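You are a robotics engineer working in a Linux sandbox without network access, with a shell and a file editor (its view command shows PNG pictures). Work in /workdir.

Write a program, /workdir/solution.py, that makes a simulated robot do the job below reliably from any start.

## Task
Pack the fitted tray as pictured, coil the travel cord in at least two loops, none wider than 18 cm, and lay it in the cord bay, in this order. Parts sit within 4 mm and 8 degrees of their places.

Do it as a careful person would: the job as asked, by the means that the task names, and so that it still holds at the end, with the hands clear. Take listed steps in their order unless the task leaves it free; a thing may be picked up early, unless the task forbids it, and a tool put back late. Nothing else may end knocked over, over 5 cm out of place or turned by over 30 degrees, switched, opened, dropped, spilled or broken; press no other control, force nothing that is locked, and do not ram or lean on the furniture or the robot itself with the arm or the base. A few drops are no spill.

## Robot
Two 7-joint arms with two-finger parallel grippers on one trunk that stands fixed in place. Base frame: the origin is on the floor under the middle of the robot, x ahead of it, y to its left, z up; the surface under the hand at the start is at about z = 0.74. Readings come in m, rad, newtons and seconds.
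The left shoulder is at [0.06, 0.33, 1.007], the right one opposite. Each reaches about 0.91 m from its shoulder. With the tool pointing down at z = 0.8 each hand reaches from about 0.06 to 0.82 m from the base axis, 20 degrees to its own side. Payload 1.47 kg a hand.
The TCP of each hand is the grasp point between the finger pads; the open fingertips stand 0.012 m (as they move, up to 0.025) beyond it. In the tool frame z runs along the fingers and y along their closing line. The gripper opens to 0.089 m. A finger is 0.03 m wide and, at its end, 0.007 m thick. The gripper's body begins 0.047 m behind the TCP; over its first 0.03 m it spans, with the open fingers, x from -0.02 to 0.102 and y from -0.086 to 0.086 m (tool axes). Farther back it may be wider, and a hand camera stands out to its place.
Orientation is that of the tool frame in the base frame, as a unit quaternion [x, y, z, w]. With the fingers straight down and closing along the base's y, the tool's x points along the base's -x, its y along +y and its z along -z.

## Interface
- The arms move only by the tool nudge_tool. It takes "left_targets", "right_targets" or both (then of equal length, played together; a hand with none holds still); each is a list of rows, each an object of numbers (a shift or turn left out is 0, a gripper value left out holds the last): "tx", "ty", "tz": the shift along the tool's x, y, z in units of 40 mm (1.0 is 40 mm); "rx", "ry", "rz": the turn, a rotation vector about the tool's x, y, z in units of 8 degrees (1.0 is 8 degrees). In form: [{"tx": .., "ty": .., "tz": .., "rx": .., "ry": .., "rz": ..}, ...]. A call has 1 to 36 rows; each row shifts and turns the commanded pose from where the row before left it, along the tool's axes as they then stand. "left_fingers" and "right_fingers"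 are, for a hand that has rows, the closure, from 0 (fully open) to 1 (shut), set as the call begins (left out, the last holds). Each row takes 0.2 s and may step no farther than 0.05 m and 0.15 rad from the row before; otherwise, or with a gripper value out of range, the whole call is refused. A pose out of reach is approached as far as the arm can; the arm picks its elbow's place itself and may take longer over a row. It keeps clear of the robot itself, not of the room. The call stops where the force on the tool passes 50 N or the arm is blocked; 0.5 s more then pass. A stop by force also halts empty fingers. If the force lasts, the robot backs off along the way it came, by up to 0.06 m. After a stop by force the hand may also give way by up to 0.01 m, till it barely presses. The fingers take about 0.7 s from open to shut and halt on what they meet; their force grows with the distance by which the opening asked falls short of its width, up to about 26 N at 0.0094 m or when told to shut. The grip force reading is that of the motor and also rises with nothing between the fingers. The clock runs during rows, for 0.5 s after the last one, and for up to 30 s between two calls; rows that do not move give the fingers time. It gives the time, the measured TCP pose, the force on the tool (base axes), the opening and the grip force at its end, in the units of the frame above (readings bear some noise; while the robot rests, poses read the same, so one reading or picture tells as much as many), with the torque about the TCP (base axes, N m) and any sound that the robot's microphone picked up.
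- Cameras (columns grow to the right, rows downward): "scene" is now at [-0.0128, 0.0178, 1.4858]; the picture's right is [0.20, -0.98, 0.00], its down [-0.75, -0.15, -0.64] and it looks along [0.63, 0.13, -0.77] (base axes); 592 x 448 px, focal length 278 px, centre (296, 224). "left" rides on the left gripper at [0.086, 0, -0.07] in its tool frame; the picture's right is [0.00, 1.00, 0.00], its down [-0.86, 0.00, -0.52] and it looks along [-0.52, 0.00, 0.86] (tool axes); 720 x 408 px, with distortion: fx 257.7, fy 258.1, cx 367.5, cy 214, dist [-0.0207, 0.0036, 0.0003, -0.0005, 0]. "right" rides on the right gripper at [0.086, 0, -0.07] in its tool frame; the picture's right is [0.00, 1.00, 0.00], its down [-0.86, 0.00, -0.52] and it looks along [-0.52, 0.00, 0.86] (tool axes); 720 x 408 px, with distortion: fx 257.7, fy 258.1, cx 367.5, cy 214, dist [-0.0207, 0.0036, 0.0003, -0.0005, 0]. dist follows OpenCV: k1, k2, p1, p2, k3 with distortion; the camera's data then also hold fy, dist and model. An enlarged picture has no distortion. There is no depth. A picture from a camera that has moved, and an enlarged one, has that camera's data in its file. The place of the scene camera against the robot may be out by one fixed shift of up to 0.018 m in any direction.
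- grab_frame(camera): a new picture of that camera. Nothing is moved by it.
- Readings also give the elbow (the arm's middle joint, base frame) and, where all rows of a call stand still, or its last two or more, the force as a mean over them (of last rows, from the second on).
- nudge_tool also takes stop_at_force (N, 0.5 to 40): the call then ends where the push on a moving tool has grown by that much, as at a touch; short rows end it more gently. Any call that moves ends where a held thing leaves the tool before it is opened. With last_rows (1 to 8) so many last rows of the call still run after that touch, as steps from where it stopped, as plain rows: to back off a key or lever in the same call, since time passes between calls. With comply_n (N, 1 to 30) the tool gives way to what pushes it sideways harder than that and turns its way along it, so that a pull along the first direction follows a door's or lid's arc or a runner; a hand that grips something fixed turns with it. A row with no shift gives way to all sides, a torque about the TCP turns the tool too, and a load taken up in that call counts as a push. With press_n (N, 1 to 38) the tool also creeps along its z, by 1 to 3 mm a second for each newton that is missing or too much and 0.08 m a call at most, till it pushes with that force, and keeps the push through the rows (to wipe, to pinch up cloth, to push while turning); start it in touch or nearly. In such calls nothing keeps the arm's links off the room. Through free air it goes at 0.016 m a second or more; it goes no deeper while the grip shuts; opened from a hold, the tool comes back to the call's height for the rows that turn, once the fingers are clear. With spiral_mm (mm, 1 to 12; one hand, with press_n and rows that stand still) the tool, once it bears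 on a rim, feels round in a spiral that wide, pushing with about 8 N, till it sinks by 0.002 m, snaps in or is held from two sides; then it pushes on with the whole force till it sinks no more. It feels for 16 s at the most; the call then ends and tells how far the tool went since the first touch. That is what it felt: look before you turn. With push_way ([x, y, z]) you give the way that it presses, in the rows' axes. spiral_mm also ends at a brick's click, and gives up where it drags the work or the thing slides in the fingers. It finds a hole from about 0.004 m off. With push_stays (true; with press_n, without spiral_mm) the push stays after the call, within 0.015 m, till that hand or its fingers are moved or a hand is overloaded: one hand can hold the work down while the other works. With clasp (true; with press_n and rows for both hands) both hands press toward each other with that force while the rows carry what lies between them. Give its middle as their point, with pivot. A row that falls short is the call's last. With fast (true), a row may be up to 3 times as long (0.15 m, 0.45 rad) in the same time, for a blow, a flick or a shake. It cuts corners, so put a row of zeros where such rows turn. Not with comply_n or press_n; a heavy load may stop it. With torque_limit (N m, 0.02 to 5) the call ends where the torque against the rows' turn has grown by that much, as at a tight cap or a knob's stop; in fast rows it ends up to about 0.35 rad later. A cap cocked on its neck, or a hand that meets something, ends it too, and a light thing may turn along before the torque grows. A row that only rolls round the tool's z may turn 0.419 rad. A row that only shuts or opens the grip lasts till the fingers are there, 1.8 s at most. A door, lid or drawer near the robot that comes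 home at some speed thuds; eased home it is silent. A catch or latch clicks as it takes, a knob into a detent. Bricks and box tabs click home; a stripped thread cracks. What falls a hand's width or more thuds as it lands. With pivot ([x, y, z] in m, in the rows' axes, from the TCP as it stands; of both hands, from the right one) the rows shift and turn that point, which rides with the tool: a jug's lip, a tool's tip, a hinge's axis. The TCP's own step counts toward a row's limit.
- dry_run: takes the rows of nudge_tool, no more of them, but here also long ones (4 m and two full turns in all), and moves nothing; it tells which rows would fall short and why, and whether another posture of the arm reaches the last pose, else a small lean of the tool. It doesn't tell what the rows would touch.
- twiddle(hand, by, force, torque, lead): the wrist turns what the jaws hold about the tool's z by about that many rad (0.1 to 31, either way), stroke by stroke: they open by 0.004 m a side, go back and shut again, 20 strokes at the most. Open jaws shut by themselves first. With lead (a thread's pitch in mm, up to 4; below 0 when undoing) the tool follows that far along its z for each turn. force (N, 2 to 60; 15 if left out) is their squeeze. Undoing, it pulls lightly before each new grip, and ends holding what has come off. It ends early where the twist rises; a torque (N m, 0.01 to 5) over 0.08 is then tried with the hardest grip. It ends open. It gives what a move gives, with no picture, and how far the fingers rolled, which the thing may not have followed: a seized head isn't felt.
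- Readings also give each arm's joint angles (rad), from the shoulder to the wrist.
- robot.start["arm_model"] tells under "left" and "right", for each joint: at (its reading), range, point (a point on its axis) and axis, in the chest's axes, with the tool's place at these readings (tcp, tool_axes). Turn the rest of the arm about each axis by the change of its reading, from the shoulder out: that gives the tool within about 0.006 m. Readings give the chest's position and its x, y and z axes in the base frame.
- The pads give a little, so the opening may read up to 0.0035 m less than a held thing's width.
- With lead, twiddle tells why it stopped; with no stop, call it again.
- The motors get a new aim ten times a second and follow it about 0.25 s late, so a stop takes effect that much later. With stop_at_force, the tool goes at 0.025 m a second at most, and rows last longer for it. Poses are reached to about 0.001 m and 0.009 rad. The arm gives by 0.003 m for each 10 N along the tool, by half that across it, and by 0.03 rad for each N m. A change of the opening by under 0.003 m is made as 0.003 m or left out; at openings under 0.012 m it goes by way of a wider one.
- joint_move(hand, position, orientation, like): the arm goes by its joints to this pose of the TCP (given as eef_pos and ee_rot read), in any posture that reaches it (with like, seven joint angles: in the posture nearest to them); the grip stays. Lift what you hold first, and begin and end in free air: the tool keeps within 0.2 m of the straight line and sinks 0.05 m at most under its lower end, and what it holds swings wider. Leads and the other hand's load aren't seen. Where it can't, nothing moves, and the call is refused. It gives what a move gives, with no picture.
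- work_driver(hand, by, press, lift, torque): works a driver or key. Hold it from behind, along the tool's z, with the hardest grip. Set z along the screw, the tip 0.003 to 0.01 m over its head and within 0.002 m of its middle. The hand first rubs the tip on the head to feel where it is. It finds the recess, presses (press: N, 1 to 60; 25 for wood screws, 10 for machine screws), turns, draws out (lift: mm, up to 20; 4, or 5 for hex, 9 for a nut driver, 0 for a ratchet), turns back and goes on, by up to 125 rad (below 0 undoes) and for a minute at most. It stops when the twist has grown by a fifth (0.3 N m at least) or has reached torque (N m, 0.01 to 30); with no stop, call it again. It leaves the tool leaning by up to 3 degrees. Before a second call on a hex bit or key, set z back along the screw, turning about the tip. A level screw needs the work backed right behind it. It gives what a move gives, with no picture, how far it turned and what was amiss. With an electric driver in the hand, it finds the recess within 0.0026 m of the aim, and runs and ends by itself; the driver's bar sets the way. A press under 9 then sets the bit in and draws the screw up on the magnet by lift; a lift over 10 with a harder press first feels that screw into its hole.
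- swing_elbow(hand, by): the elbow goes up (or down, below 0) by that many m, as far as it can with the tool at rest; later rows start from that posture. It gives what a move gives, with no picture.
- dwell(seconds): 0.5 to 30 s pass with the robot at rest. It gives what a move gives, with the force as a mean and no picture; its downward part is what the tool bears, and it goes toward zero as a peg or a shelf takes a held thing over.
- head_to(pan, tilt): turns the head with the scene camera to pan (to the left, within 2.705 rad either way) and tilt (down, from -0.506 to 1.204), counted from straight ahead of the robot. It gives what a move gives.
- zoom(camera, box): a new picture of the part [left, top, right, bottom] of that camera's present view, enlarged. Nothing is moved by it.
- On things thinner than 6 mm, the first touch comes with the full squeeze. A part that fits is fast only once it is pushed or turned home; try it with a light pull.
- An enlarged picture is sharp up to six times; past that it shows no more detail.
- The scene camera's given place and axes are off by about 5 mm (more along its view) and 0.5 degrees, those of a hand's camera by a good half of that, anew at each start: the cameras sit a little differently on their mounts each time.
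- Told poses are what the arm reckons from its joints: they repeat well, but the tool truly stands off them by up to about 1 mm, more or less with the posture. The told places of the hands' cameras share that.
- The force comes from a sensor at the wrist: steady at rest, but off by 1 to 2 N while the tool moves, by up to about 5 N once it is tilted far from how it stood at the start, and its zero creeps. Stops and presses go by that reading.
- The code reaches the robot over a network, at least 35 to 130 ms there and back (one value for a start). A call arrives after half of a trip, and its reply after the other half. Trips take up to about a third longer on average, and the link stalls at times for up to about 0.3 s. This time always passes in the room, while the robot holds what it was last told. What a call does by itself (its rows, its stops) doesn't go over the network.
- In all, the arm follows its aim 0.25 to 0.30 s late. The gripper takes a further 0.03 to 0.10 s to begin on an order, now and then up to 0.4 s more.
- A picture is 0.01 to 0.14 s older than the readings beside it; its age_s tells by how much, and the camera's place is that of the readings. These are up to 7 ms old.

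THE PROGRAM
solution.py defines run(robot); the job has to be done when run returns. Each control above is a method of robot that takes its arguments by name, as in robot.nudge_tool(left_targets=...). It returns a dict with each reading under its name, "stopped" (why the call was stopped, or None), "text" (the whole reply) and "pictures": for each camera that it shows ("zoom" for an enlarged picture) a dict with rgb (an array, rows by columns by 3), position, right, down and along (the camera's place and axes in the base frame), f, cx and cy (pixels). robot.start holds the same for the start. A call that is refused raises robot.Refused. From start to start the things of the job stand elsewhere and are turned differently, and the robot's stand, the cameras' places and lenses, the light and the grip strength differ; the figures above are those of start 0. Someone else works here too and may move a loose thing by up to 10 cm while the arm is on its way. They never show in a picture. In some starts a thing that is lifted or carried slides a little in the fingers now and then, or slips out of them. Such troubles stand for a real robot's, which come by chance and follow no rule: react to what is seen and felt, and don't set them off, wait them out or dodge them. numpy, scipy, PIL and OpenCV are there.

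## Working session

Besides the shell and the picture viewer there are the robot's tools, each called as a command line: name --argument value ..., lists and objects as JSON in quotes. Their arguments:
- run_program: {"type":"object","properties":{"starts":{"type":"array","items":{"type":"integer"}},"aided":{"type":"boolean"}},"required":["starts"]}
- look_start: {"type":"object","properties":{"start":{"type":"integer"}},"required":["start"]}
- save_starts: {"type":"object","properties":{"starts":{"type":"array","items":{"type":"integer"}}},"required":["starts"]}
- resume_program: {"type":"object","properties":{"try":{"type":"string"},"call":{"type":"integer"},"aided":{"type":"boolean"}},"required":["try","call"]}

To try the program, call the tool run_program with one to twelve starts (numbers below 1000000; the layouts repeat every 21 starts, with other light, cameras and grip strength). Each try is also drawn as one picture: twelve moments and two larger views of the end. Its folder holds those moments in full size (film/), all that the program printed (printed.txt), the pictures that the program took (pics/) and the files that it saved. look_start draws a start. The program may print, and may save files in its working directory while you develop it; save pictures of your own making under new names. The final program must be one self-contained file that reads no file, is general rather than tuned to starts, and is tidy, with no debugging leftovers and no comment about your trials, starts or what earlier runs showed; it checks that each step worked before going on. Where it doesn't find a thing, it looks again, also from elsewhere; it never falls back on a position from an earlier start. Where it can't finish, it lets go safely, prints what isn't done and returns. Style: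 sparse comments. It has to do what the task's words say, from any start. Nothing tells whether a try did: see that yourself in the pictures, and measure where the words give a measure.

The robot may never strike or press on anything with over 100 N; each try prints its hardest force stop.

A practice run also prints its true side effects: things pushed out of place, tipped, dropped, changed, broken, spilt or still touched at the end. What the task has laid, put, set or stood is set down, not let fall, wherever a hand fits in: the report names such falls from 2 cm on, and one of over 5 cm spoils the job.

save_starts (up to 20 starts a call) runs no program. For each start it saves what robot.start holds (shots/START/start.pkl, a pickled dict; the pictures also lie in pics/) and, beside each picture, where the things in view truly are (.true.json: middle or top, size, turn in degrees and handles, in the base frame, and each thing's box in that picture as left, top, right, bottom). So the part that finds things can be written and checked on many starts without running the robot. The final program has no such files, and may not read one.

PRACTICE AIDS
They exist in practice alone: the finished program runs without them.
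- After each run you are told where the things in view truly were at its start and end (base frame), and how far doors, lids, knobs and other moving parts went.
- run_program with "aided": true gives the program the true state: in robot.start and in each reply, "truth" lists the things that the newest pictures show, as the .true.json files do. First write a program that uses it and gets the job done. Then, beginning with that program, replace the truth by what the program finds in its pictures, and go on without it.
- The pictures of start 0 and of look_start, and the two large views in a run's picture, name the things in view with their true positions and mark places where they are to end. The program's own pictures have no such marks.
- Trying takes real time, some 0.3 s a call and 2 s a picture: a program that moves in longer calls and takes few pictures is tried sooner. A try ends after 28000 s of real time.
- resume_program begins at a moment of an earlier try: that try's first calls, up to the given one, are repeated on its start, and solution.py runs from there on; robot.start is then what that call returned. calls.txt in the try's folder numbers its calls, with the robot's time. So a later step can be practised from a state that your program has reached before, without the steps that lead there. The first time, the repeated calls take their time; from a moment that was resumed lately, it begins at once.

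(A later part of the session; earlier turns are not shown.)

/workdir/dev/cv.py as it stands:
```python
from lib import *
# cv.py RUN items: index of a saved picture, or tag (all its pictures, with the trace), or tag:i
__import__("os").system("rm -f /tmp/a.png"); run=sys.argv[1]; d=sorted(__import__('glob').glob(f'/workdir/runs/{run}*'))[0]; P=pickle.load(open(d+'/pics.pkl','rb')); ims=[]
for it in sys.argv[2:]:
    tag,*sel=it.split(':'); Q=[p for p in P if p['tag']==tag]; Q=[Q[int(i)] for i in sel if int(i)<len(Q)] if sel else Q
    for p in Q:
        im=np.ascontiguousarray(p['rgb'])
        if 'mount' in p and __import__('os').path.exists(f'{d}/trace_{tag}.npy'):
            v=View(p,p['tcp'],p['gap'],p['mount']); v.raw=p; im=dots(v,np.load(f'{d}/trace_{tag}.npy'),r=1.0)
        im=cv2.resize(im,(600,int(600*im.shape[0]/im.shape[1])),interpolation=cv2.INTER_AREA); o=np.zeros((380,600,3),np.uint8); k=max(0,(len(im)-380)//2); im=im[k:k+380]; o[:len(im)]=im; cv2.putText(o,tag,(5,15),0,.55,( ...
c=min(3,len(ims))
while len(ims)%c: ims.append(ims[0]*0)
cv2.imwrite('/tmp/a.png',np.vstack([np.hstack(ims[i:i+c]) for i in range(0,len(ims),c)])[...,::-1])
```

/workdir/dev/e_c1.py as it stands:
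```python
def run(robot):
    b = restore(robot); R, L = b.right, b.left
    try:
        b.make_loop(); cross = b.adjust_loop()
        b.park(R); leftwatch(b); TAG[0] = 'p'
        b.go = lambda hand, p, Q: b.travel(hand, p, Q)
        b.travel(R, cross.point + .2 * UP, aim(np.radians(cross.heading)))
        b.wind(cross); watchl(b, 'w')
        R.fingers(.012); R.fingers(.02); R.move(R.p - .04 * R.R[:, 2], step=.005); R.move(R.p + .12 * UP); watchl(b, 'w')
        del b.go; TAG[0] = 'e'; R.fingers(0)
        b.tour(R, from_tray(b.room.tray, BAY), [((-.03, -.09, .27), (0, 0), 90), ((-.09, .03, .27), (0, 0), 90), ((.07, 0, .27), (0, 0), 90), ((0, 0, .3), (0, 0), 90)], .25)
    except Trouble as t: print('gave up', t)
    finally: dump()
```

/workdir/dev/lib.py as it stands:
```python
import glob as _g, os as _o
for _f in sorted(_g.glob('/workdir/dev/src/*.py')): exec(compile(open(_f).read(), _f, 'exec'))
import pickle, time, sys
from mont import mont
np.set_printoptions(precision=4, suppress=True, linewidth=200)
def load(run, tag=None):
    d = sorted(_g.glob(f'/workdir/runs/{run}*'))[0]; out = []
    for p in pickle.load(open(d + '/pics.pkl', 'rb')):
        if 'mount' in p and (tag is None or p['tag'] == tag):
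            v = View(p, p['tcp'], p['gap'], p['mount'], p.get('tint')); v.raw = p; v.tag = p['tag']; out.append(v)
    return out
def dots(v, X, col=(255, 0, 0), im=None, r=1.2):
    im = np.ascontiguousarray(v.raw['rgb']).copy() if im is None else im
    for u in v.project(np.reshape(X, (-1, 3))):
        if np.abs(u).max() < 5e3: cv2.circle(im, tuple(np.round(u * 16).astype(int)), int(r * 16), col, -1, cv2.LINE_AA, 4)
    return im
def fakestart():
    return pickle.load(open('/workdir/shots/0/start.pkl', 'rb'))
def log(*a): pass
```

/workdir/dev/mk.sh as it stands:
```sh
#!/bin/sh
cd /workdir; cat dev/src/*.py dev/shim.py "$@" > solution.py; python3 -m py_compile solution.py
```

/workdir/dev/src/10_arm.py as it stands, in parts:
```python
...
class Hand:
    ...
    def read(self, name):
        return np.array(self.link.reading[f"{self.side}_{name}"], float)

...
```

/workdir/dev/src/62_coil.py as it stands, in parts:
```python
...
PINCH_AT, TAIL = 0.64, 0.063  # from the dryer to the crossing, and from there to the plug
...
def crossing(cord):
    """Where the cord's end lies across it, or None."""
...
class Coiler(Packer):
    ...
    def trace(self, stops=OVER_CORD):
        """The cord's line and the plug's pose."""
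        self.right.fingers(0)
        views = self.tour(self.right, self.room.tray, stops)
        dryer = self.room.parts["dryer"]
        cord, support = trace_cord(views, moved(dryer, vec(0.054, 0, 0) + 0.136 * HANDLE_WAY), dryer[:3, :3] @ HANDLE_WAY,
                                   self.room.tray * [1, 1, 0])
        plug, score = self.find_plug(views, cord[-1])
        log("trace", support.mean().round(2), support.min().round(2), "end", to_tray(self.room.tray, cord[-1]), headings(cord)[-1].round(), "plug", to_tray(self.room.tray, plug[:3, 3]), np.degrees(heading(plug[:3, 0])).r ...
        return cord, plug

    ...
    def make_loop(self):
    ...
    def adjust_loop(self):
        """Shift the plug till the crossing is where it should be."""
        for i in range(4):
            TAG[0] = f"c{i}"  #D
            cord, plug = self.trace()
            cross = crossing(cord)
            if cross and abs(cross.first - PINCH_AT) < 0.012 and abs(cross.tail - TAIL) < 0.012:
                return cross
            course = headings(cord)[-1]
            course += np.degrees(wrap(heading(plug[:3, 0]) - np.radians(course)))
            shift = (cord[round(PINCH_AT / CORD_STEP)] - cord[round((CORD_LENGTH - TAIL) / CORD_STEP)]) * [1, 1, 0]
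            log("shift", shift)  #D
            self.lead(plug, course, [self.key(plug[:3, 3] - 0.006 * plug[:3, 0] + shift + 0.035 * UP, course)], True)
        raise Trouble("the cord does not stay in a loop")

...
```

View /tmp/a.png

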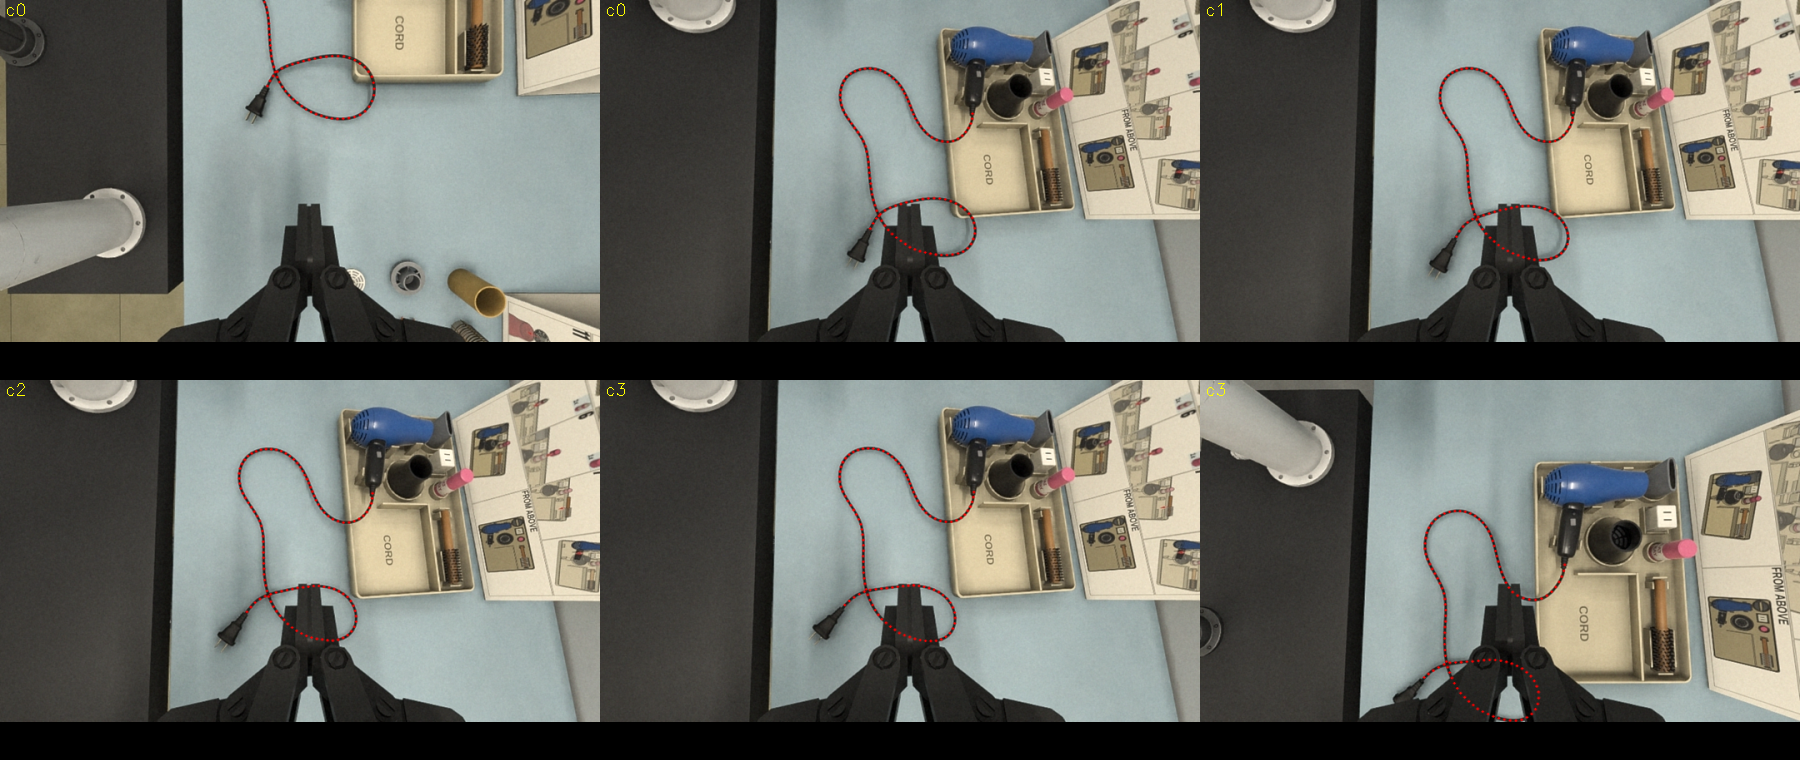

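```bash
cd /workdir; grep -n zoom runs/028_start7/calls.txt | tail -24 | cut -c1-40 | tr '\n' ';'; tail -2 /tmp/k1a.log; python3 - <<'E'
p='dev/src/62_coil.py'; s=open(p).read()
s=s.replace("abs(cross.first - PINCH_AT) < 0.012 and abs(cross.tail - TAIL) < 0.012","abs(cross.first - PINCH_AT) < 0.014 and abs(cross.tail - TAIL) < 0.021")
s=s.replace("round(score, 2), crossing(cord));","round(score, 2), *[np.array([x]).ravel() for x in crossing(cord) or ()]);")
open(p,'w').write(s)
s=open('dev/e_c1.py').read().replace("b.make_loop(); ",""); open('dev/e_c2.py','w').write(s)
E
sh dev/mk.sh dev/ctx_027_start7.py dev/e_c2.py
```

```text
272:272 499.8 s zoom;287:287 529.7 s zoom;289:289 535.6 s zoom;294:294 546.3 s zoom;309:309 575.0 s zoom;311:311 577.1 s zoom;313:313 579.7 s zoom;315:315 581.5 s zoom;318:318 587.5 s zoom;332:332 606.0 s zoom;334:334 608.1 s zoom;336:336 610.8 s zoom;338:338 613.4 s zoom;341:341 620.0 s zoom;355:355 637.7 s zoom;357:357 640.6 s zoom;359:359 643.8 s zoom;361:361 646.5 s zoom;364:364 653.3 s zoom;378:378 672.0 s zoom;380:380 674.9 s zoom;382:382 678.2 s zoom;384:384 680.7 s zoom;387:387 687.7 s zoom;126 3.43 22.06 s 0.32 [0.636, 0.048, 0.661, -0.093, 0.897, 109.812, 0.647, 0.055, 0.974, 123.217, 0.602, 0.154, 0.885, 164.814, 0.428, 0.073, 0.862, 239.015, 0.507, 0.12, 0.83, 356.72, 0.574, -0.048, 0.774, 356.169, 0.456, 25.919, 13.618, 2.696, 4.885, -8.833]
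127 9.64 57.94 s 0.3 [0.638, 0.048, 0.671, -0.093, 0.895, 107.757, 0.651, 0.051, 0.977, 124.426, 0.601, 0.154, 0.889, 164.771, 0.425, 0.072, 0.864, 240.654, 0.504, 0.115, 0.829, 355.753, 0.575, -0.05, 0.773, 357.02, -0.725, 25.835, 15.165, 4.63, 3.819, -8.772]
```

resume_program --try "028_start7" --call 330 --aided true

```text
start 7: the program ran to its end; ended at 694 s after 57 calls; force stops 0; side effects: none; picture: runs/029_start7/film.png
truly, at the start (base frame, m): blue travel dryer middle [0.731, 0.453, 0.761], turned -92.0 degrees; diffuser bowl middle [0.67, -0.222, 0.768], turned -88.0 degrees; styling nozzle middle [0.897, -0.21, 0.767], turned 29.0 degrees; plug adapter middle [0.424, -0.366, 0.76], turned -84.0 degrees; heat spray middle [0.534, -0.162, 0.775], turned -32.0 degrees; round brush middle [0.768, -0.198, 0.755], turned -91.0 degrees; heat spray cap middle [0.403, -0.157, 0.752], turned -163.0 degrees; travel cord middle [0.511, 0.258, 0.743]; cord bay top [0.586, 0.012, 0.745], turned -90.0 degrees; travel dryer plug middle [0.465, -0.223, 0.748], turned -180.0 degrees; fitted tray middle [0.625, 0.11, 0.762], turned -90.0 degrees; motor carrier middle [0.6, -0.43, 0.752], turned -90.0 degrees; lint filter middle [0.5, -0.44, 0.749], turned -90.0 degrees; mica sleeve middle [0.7, -0.44, 0.771], turned -90.0 degrees; fan rotor middle [0.6, -0.53, 0.753], turned -90.0 degrees; filter cap middle [0.5, -0.53, 0.752], turned -90.0 degrees
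truly, at the end (base frame, m): blue travel dryer middle [0.599, 0.196, 0.781], turned -87.0 degrees; diffuser bowl middle [0.64, 0.158, 0.773], turned -71.0 degrees; styling nozzle middle [0.717, 0.26, 0.772], turned 92.0 degrees; plug adapter middle [0.718, 0.195, 0.765], turned -89.0 degrees; heat spray middle [0.719, 0.138, 0.78], turned -33.0 degrees; round brush middle [0.719, 0.015, 0.761], turned -89.0 degrees; heat spray cap middle [0.719, 0.138, 0.807], turned -163.0 degrees; travel cord middle [0.574, -0.018, 0.76]; cord bay top [0.593, 0.01, 0.745], turned -89.0 degrees; travel dryer plug middle [0.627, -0.021, 0.759], turned -64.0 degrees; fitted tray middle [0.63, 0.109, 0.762], turned -89.0 degrees; packing leaflet middle [0.888, 0.112, 0.873], turned -88.0 degrees; motor carrier middle [0.6, -0.43, 0.752], turned -90.0 degrees
```

```bash
cd /workdir; cut -c1-260 runs/029_start7/log.txt; python3 dev/cv.py 029 p w e:0:1:3
```

```text
trace 0.66 0.54 end [-0.3035 -0.2119  0.7492] 245.0 plug [-0.3223 -0.2389  0.749 ] -122.0 0.64 [0.6388] [0.0519] [ 0.357  -0.0659  0.746 ] [-114.8] [92.8] #4
touch [ 0.1104 -0.2089  0.3234] #5
pinch 0.0047 27.9 #5
stroke None [ -0.2  -0.3   0.9 -85. ] [ 0.9  1.1 -0.5] 0.4 [ 0.   0.4  0.4  1.9  3.  -1.   2. ] 0.0047 #6
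stroke None [ -0.1  -0.2   0.8 350. ] [-0.9753  0.9954 -0.3   ] 0.4 [ 0.1  0.8  0.6  1.6 -0.6  1.  -2. ] 0.0047 #6
```

View /tmp/a.png

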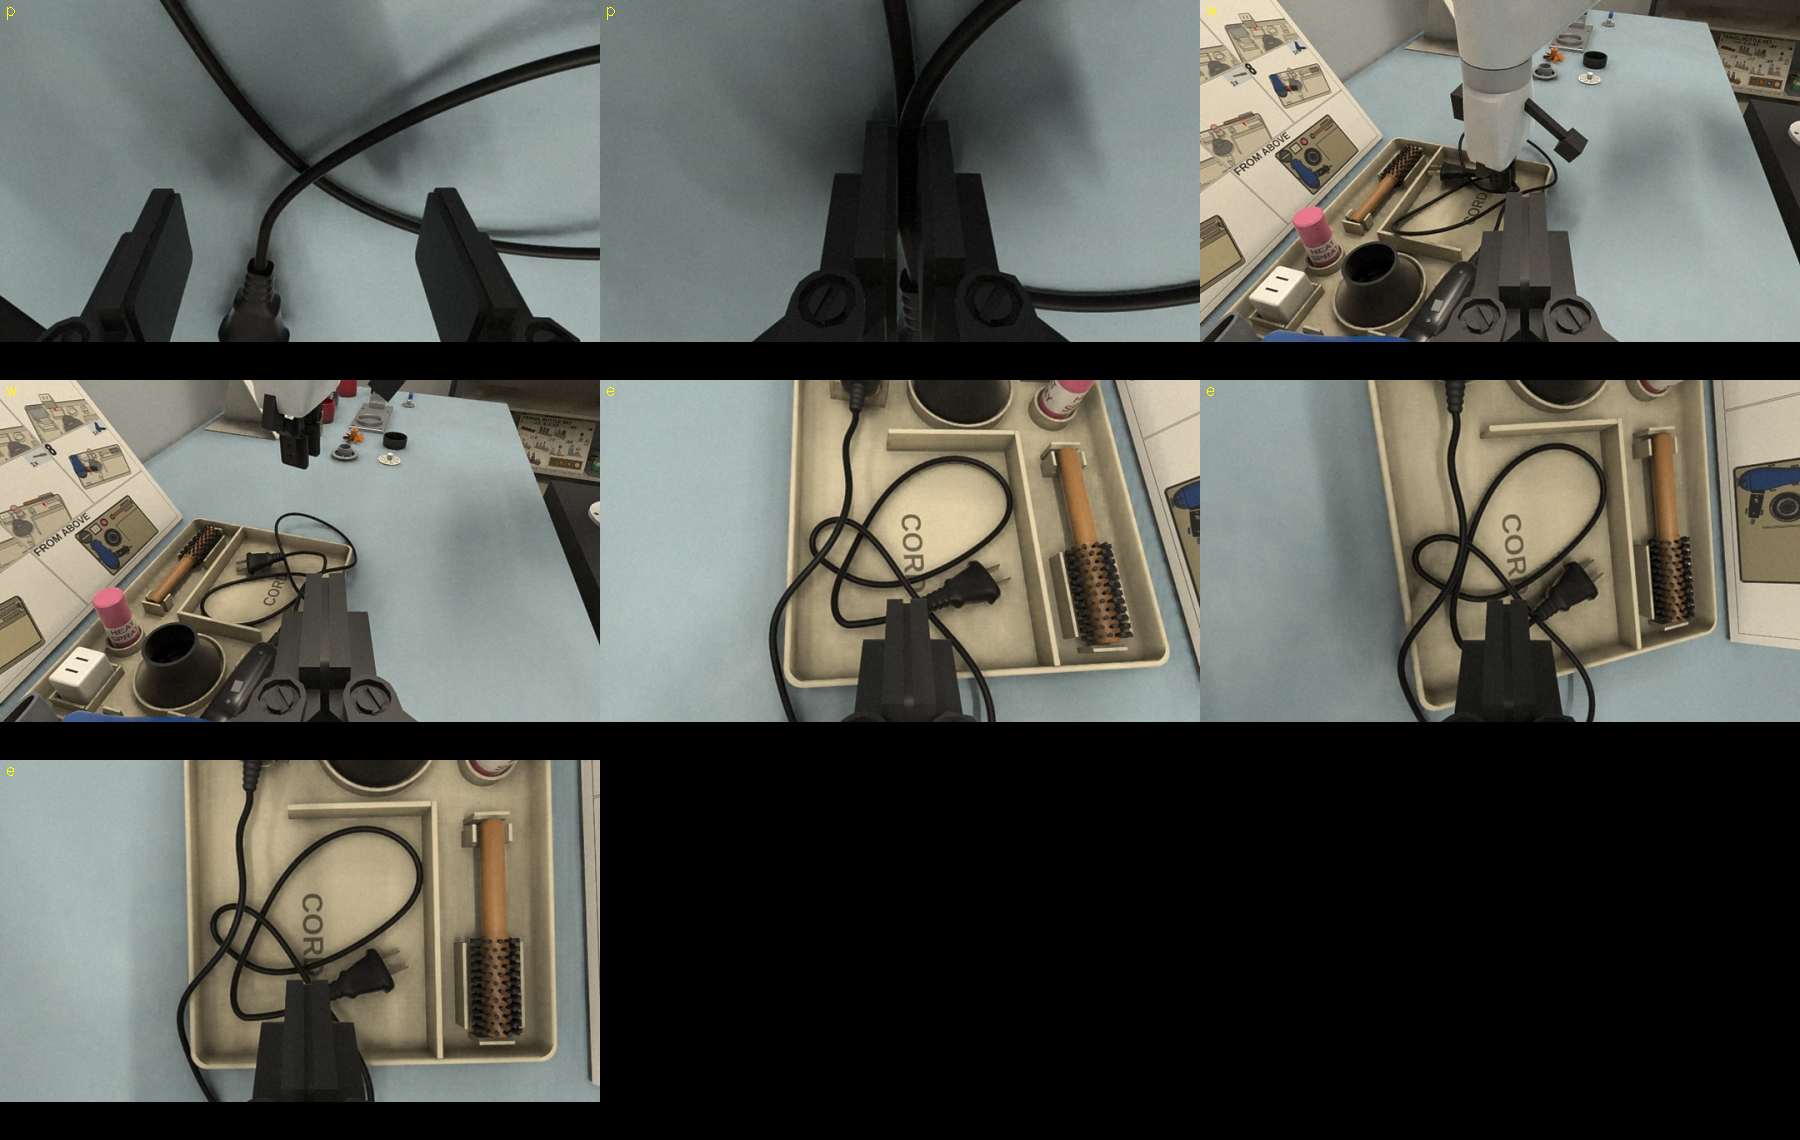

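```bash
cd /workdir; sed -n 1,200p dev/rod2.py | cut -c1-330; cat dev/l1.py | cut -c1-300 | head -30; ps aux | grep k1.py | wc -l
```

```text
import os; os.environ['OMP_NUM_THREADS']='1'; os.environ['OPENBLAS_NUM_THREADS']='1'
from rod import *
import rod
mujoco.set_mju_user_warning(lambda m:None)
C=TRAY+[-.039,-.098,0]
def tool(h,lx=0,ly=0): return Rot.from_rotvec(np.radians([ly,-lx,0])).as_matrix()@aim(np.radians(h))
class Sim(Rod):
    def __init__(s,Lg=0.155,gj=1.0,mu=0.45,mplug=0.025,N=40,rho=0.03,dt=0.007,tau=0.03,mutray=None,muf=0.8,muc=None,tilt=1.0,drop=.012,lscale=1.015,mend=1.0,it=40,packed=True,dr=(0,0,0),dz=0,mroot=2,muplug=None,cx=0.037):
        s.N=N; s.dt=dt; Dr=(D0[0]+[0,0,-.0055*(1-tilt)],Rot.from_rotvec(np.array([.24*tilt,.14*tilt,-.022])).as_matrix()); Q=Dr[1]@Rot.from_rotvec(dr).as_matrix(); Dr=(Dr[0]+Dr[1]@ROOT-Q@ROOT+[0,0,dz],Q); P=rest(N,Dr,drop); P=P[0]+(P-P[0])*lscale
        l=np.linalg.norm(np.diff(P,axis=0),axis=1).mean(); s.l=l; k=rho*9.81*Lg**3/l; mutray=mutray or mu; muc=muc or mu; Fs=[]
        for i in range(N+1):
            t=(P[i+1]-P[i]) if i<N else np.array([0,-1,0.055]); t=t/np.linalg.norm(t); y=np.cross([0,0,1],t); y/=np.linalg.norm(y); Fs.append(np.array([t,y,np.cross(t,y)]).T)
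        body=''; pp,pR=Dr
        for i in range(N+1):
            body+=f'<body name="c{i}" pos="{f(pR.T@(P[i]-pp))}" quat="{f(wxyz(pR.T@Fs[i]))}">'; pp,pR=P[i],Fs[i]; m=mroot if i==0 else mend if i==N else 1
            for ax,kk in (('0 1 0',k*m),('0 0 1',k*m),('1 0 0',k*gj*m)): body+=f'<joint type="hinge" axis="{ax}" stiffness="{kk}" damping="{kk*tau}" armature="{k*dt*dt}"/>'
            if i<N: body+=f'<geom type="capsule" fromto="0 0 0 {np.linalg.norm(P[i+1]-P[i])} 0 0" size="0.0025" mass="{rho*l}" friction="{muc}" contype="{int(i>0)}" conaffinity="{int(i>0)}"/>'
            else: body+=f'<geom type="capsule" fromto="0.005 0 0 0.02 0 0" size="0.006" mass="{mplug*.2}" friction="{muc}"/><geom type="box" pos="0.037 0 0" size="0.015 0.0135 0.0085" mass="{mplug*.75}" friction="{muplug or muc}" priority="{2 if muplug else 0}"/><geom type="box" pos="0.06 0 0" size="0.008 0.007 0.003" mass="{mpl
        body+='</body>'*(N+1)
        def box(x0,x1,y0,y1,z1): return f'<geom type="box" pos="{f(TRAY+[(x0+x1)/2,(y0+y1)/2,.72+(z1+.02)/2])}" size="{f([(x1-x0)/2,(y1-y0)/2,(z1+.02)/2])}" friction="{mutray}" priority="1" contype="0"/>'
        tray=box(-.125,.125,-.188,.188,.005)+box(-.125,-.121,-.188,.188,.029)+box(.121,.125,-.188,.188,.029)+box(-.125,.125,-.188,-.184,.029)+box(.043,.047,-.188,-.008,.029)+box(-.055,.047,-.012,-.008,.029)+box(-.098,-.052,.034,.05,.043)
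        for c,r,h in (((.01,.048),.04,.03),((.01,.048),.025,.061),((.09,.028),.014,.079)) if packed else (): tray+=f'<geom type="cylinder" pos="{f(TRAY+[*c,.74+h/2])}" size="{r} {h/2}" friction="{mu}" contype="0"/>'
        tray+=f'<geom type="capsule" fromto="{f(TRAY+[.086,-.11,.761])} {f(TRAY+[.086,-.16,.761])}" size="0.016" friction="{mu}" contype="0"/><geom type="box" pos="0.888 0.14 0.873" euler="0 40 0" size="0.003 0.19 0.172" friction="{mu}" contype="0"/>'
        h0=np.array([.054,0,0]); g=f'contype="0" friction="{muf}" priority="1"'
        hand=f'''<body name="hand" pos="0 0 2" gravcomp="1"><freejoint/><inertial pos="0 0 0" mass="1000" diaginertia="100 100 100"/>
<geom name="f0" type="box" size="0.013 0.0035 0.036" {g}/><geom name="f1" type="box" size="0.013 0.0035 0.036" {g}/><geom name="f2" type="box" size="0.012 0.006 0.024" {g}/><geom name="f3" type="box" size="0.012 0.006 0.024" {g}/>
<geom type="box" pos="0 0 -0.085" size="0.025 0.05 0.04" {g}/><geom type="box" pos="0.086 0 -0.08" size="0.015 0.02 0.015" {g}/></body>'''
        welds=''.join(f'<weld body1="hand" body2="c{N}" active="false" solref="{2*dt} 1" solimp="0.999 0.9999 0.001" torquescale="0.3"/>' for i in range(4))
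        xml=f'''<mujoco><option timestep="{dt}" integrator="implicitfast" cone="elliptic" impratio="3" iterations="{it}" jacobian="dense" solver="PGS" tolerance="1e-9"><flag midphase="disable"/></option>
<default><geom solref="{2*dt} 1" solimp="0.99 0.999 0.001"/></default><worldbody><geom type="plane" pos="0 0 0.74" size="2 2 1" friction="{mu}" priority="1" contype="0"/>{tray}
<body name="dryer" mocap="true" pos="{f(Dr[0])}" quat="{f(wxyz(Dr[1]))}"><geom type="capsule" fromto="{f(h0)} {f(h0+.105*HD)}" size="0.015" contype="0" friction="{mu}"/><geom type="capsule" fromto="0.036 0 0 0.1 0 0" size="0.035" contype="0" friction="{mu}"/>{body}</body>{hand}</worldbody><equality>{welds}</equality></mujoco>'''
        s.m=mujoco.MjModel.from_xml_string(xml); s.d=mujoco.MjData(s.m); s.ids=[s.m.body(f'c{i}').id for i in range(N+1)]; s.mid={'dryer':0}; s.fg=[s.m.geom(f'f{i}').id for i in range(4)]
        s.m.geom_sameframe[s.fg]=0; s.setgap(.03); mujoco.mj_forward(s.m,s.d); s.bad=0
    def setgap(s,g):
        s.g=g; s.m.geom_pos[s.fg]=[[0,g/2+.0035,-.0115],[0,-g/2-.0035,-.0115],[0,g/2+.0105,-.024],[0,-g/2-.0105,-.024]]
    def pose(s,n='hand'):
        if n=='dryer': return Rod.pose(s,n)
        if n=='left': return np.array([0,0,2.]),np.eye(3)
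        return s.d.qpos[-7:-4].copy(),Rot.from_quat(np.roll(s.d.qpos[-4:],-1)).as_matrix()
    def set(s,p,R): s.d.qpos[-7:-4]=p; s.d.qpos[-4:]=wxyz(R); s.d.qvel[-6:]=0
    def go(s,a,b,speed=.2,rest=.1):
        """a, b: x,y,z,heading,lean x,lean y"""
        a=np.r_[a,np.zeros(6-len(a))]; b=np.r_[b,np.zeros(6-len(b))]; T=max(np.linalg.norm(b[:3]-a[:3])/speed,abs(b[3]-a[3])/(speed*450),.2); K=max(2,int(T/s.dt/8))
        P=a+(b-a)*(np.arange(K+1)/K)[:,None]; Q=Rot.from_rotvec(np.radians(np.c_[P[:,5],-P[:,4],0*P[:,0]]))*Rot.from_euler('Z',np.radians(P[:,3])[:,None])*Rot.from_rotvec([np.pi,0,0])
        W=(Q[:-1].inv()*Q[1:]).as_rotvec()/(8*s.dt); q=np.roll(Q.as_quat(),1,1); v=(b-a)[:3]/(K*8*s.dt)
        for i in range(K):
            s.d.qpos[-7:-4]=P[i,:3]; s.d.qpos[-4:]=q[i]; s.d.qvel[-6:-3]=v; s.d.qvel[-3:]=W[i]; mujoco.mj_step(s.m,s.d,8)
        s.d.qpos[-7:-4]=P[-1,:3]; s.d.qpos[-4:]=q[-1]; s.d.qvel[-6:]=0; s.wait(rest); s.at=b
    def to(s,b,**k): s.go(s.at,b,**k)
    def jaws(s,g,T=.25):
        mu=s.m.geom_friction[s.fg,0].copy()
        if g<s.g: s.m.geom_friction[s.fg,0]=.05
        for x in np.linspace(s.g,g,16): s.setgap(x); s.wait(T/16)
        s.m.geom_friction[s.fg,0]=mu
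    def between(s):
        p,R=s.pose(); X=(s.nodes()-p)@R; out=[]
        for i in range(1,s.N):
            if X[i,0]*X[i+1,0]<=0:
                c=X[i]+(X[i+1]-X[i])*X[i,0]/(X[i,0]-X[i+1,0])
                if abs(c[1])<s.g/2+.002 and -.02<c[2]<.026: out.append(i)
        return out
    def weld(s,idx):
        p,R=s.pose()
        for e,i in enumerate(idx[:4]):
            q,Q=s.frame(i); s.m.eq_obj2id[e]=s.ids[i]; s.m.eq_data[e,:3]=0; s.m.eq_data[e,3:6]=R.T@(q-p); s.m.eq_data[e,6:10]=wxyz(R.T@Q); s.d.eq_active[e]=1
    def point(s,sv):
        X=s.nodes(); u=np.arange(len(X))*s.l; g=lambda v:np.array([np.interp(v,u,X[:,k]) for k in range(3)]); t=g(sv+.02)-g(sv-.02)
        return g(sv),np.degrees(np.arctan2(t[1],t[0]))
    def floor(s,p): return .7455 if abs(p[0]-TRAY[0])<.13 and abs(p[1]-TRAY[1])<.193 else .7403
    def cord(s,sv,ref,dh=0,gap=.022):
        p,a=s.point(sv); a=dedup(a,ref)+dh; k=np.array([p[0],p[1],max(s.floor(p),p[2]-.006)+.0243,a,0,0]); s.setgap(gap); s.go(k+[0,0,.05,0,0,0],k,rest=0)
        n=max(1,len(s.between())); s.jaws(.0053*n); idx=s.between(); s.weld(idx); return idx
    def plug(s,ref):
        q,Q=s.frame(); a=dedup(np.degrees(np.arctan2(Q[1,0],Q[0,0])),ref); p=q+.03*Q[:,0]; k=np.array([p[0],p[1],max(s.floor(p),p[2]-.008)+.0245,a,0,0]); s.setgap(.045); s.go(k+[0,0,.05,0,0,0],k,rest=0)
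        y=Q.T@tool(a)[:,1]; s.jaws(2*(abs(y[1])*.0135+abs(y[2])*.0085)+.0005); idx=[s.N]+[i for i in s.between() if i<s.N-2]; s.weld(idx); return idx
    def drop(s,gap,wait=.8):
        s.d.eq_active[:]=0; s.jaws(gap); p,R=s.pose(); b=s.at.copy(); b[:3]-=.09*R[:,2]; s.to(b,rest=0); s.set([0,0,2.],R); s.wait(wait)
    def score(s):
        X=s.nodes(); q,Q=s.frame(); X=np.r_[X,[q+.03*Q[:,0],q+.065*Q[:,0]]]
        if s.d.warning.number.any() or not np.isfinite(X).all(): return 300.
        c=X-C; st=stats(s); out=np.linalg.norm(np.maximum(np.abs(c[3:,:2])-[.080,.084],0),axis=1)*1000; w=np.ones(len(out)); w[-2:]=2; w[:3]=.3
        up=np.maximum(X[6:,2]-.765,0)*1000; Y=X[4:-2,:2]; wide=np.linalg.norm(Y[:,None]-Y,axis=2).max()*1000
        return float(np.sqrt(out)@w*.5+out.max()*.3+up.mean()*1.5+up.max()*.15+min(1,max(0,2.25-st['turn']))*50+min(1,max(0,2.35-st['wind']))*30+.2*min(80,max(0,wide-172)))
def part(s,i0,i1,turn):
    X=s.nodes(); q,Q=s.frame(); X=np.r_[X,[q+.03*Q[:,0],q+.065*Q[:,0]]]; X=X[int(i0/s.l):int(i1/s.l)+1]
    if s.d.warning.number.any() or not np.isfinite(X).all(): return 300.
    T=np.diff(X,axis=0); a=np.unwrap(np.arctan2(T[:,1],T[:,0])); out=np.linalg.norm(np.maximum(np.abs((X-C)[:,:2])-[.080,.084],0),axis=1)*1000; up=np.maximum(X[:,2]-.76,0)*1000
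    return float(np.sqrt(out).sum()*.5+up.mean()*1.5+min(1,max(0,turn-(a[-1]-a[0])/6.283))*50)
def world(seed,spread=1.):
    g=np.random.default_rng(seed); e=lambda v:np.exp(g.normal()*v*spread)
    r=Sim(Lg=.155*e(.06),gj=1.0*e(.12),mu=.45*e(.12),mutray=.45*e(.2),muc=.45*e(.25),mplug=.025*e(.3),tilt=1+g.normal()*.1*spread,lscale=1.012+g.normal()*.006*spread,N=int(g.integers(38,43))); seated(r); return r
def show(r,txt=''): return draw(r,txt)
from h1 import *
TA=np.load('runs/019_start1/trace_a.npy')
def world4(seed,spread=1.):
    g=np.random.default_rng(seed); e=lambda v:np.exp(g.normal()*v*spread); n=lambda v:g.normal()*v*spread
    r=Sim(Lg=.142*e(.06),gj=1.4*e(.2),mu=.44*e(.12),mutray=.45*e(.2),muc=.7*e(.25),mplug=.024*e(.25),dr=(-.03+n(.1),-.24+n(.08),-.115+n(.04)),dz=-.001,drop=.029,lscale=1.013+n(.005),mroot=1.9,tau=.032,N=40 if spread==0 else int(g.integers(38,43))); seated(r); r.sh=SH['right'][seed%3]
    if seed%2==0: drag(r,TA,2.5)
    return r
def slow(r,gap=.07): r.d.eq_active[:]=0; r.jaws(gap,.6); r.drop(gap,.5)
def lay(r,A,ims=None):
    r.plug(-60); path(r,[r.at+[0,0,.04,0,0,0]]); path(r,A,ims); slow(r)
if __name__=='__main__':
    ims=[]
    for seed,A in enumerate(([[.30,-.78,1.12,-90],[.24,-.50,1.0,-70],[.36,-.38,.88,-30],[.60,-.30,.80,10],[.72,-.22,.7665,40]],
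        [[.30,-.80,1.15,-90],[.15,-.45,1.2,-70],[.25,-.30,1.0,-10],[.50,-.28,.88,10],[.72,-.22,.7665,40]],
        [[.30,-.82,1.05,-90],[.25,-.6,.9,-60],[.40,-.45,.86,-10],[.60,-.33,.82,30],[.72,-.2,.7665,60]],
        [[.40,-.60,1.45,-90],[.25,-.3,1.35,-40],[.30,-.25,1.1,0],[.55,-.25,.9,20],[.72,-.2,.7665,50]])):
        r=world4(seed); I=[]; lay(r,A,I); r.plug(40); path(r,[r.at+[0,0,.03,0,0,0],[.70,-.12,.82,130],[.58,-.07,.83,200],[.48,-.11,.81,250]]); I.append(show(r))
        for k in range(3):
            X,s=curve(r); i=int(.61/.005); t=X[i+4]-X[i-4]; a0=np.degrees(np.arctan2(t[1],t[0])); a1=a0+360-55; p=X[i]+(.07+.03)*dirn(a1); path(r,[[p[0],p[1],.785 if k<2 else .7665,a1]]); r.wait(.1)
        I.append(show(r,str(r.at[:4].round(2)))); slow(r); I.append(show(r)); print(txt(crossing(r))); ims+=I
    out(ims,8)
1
```

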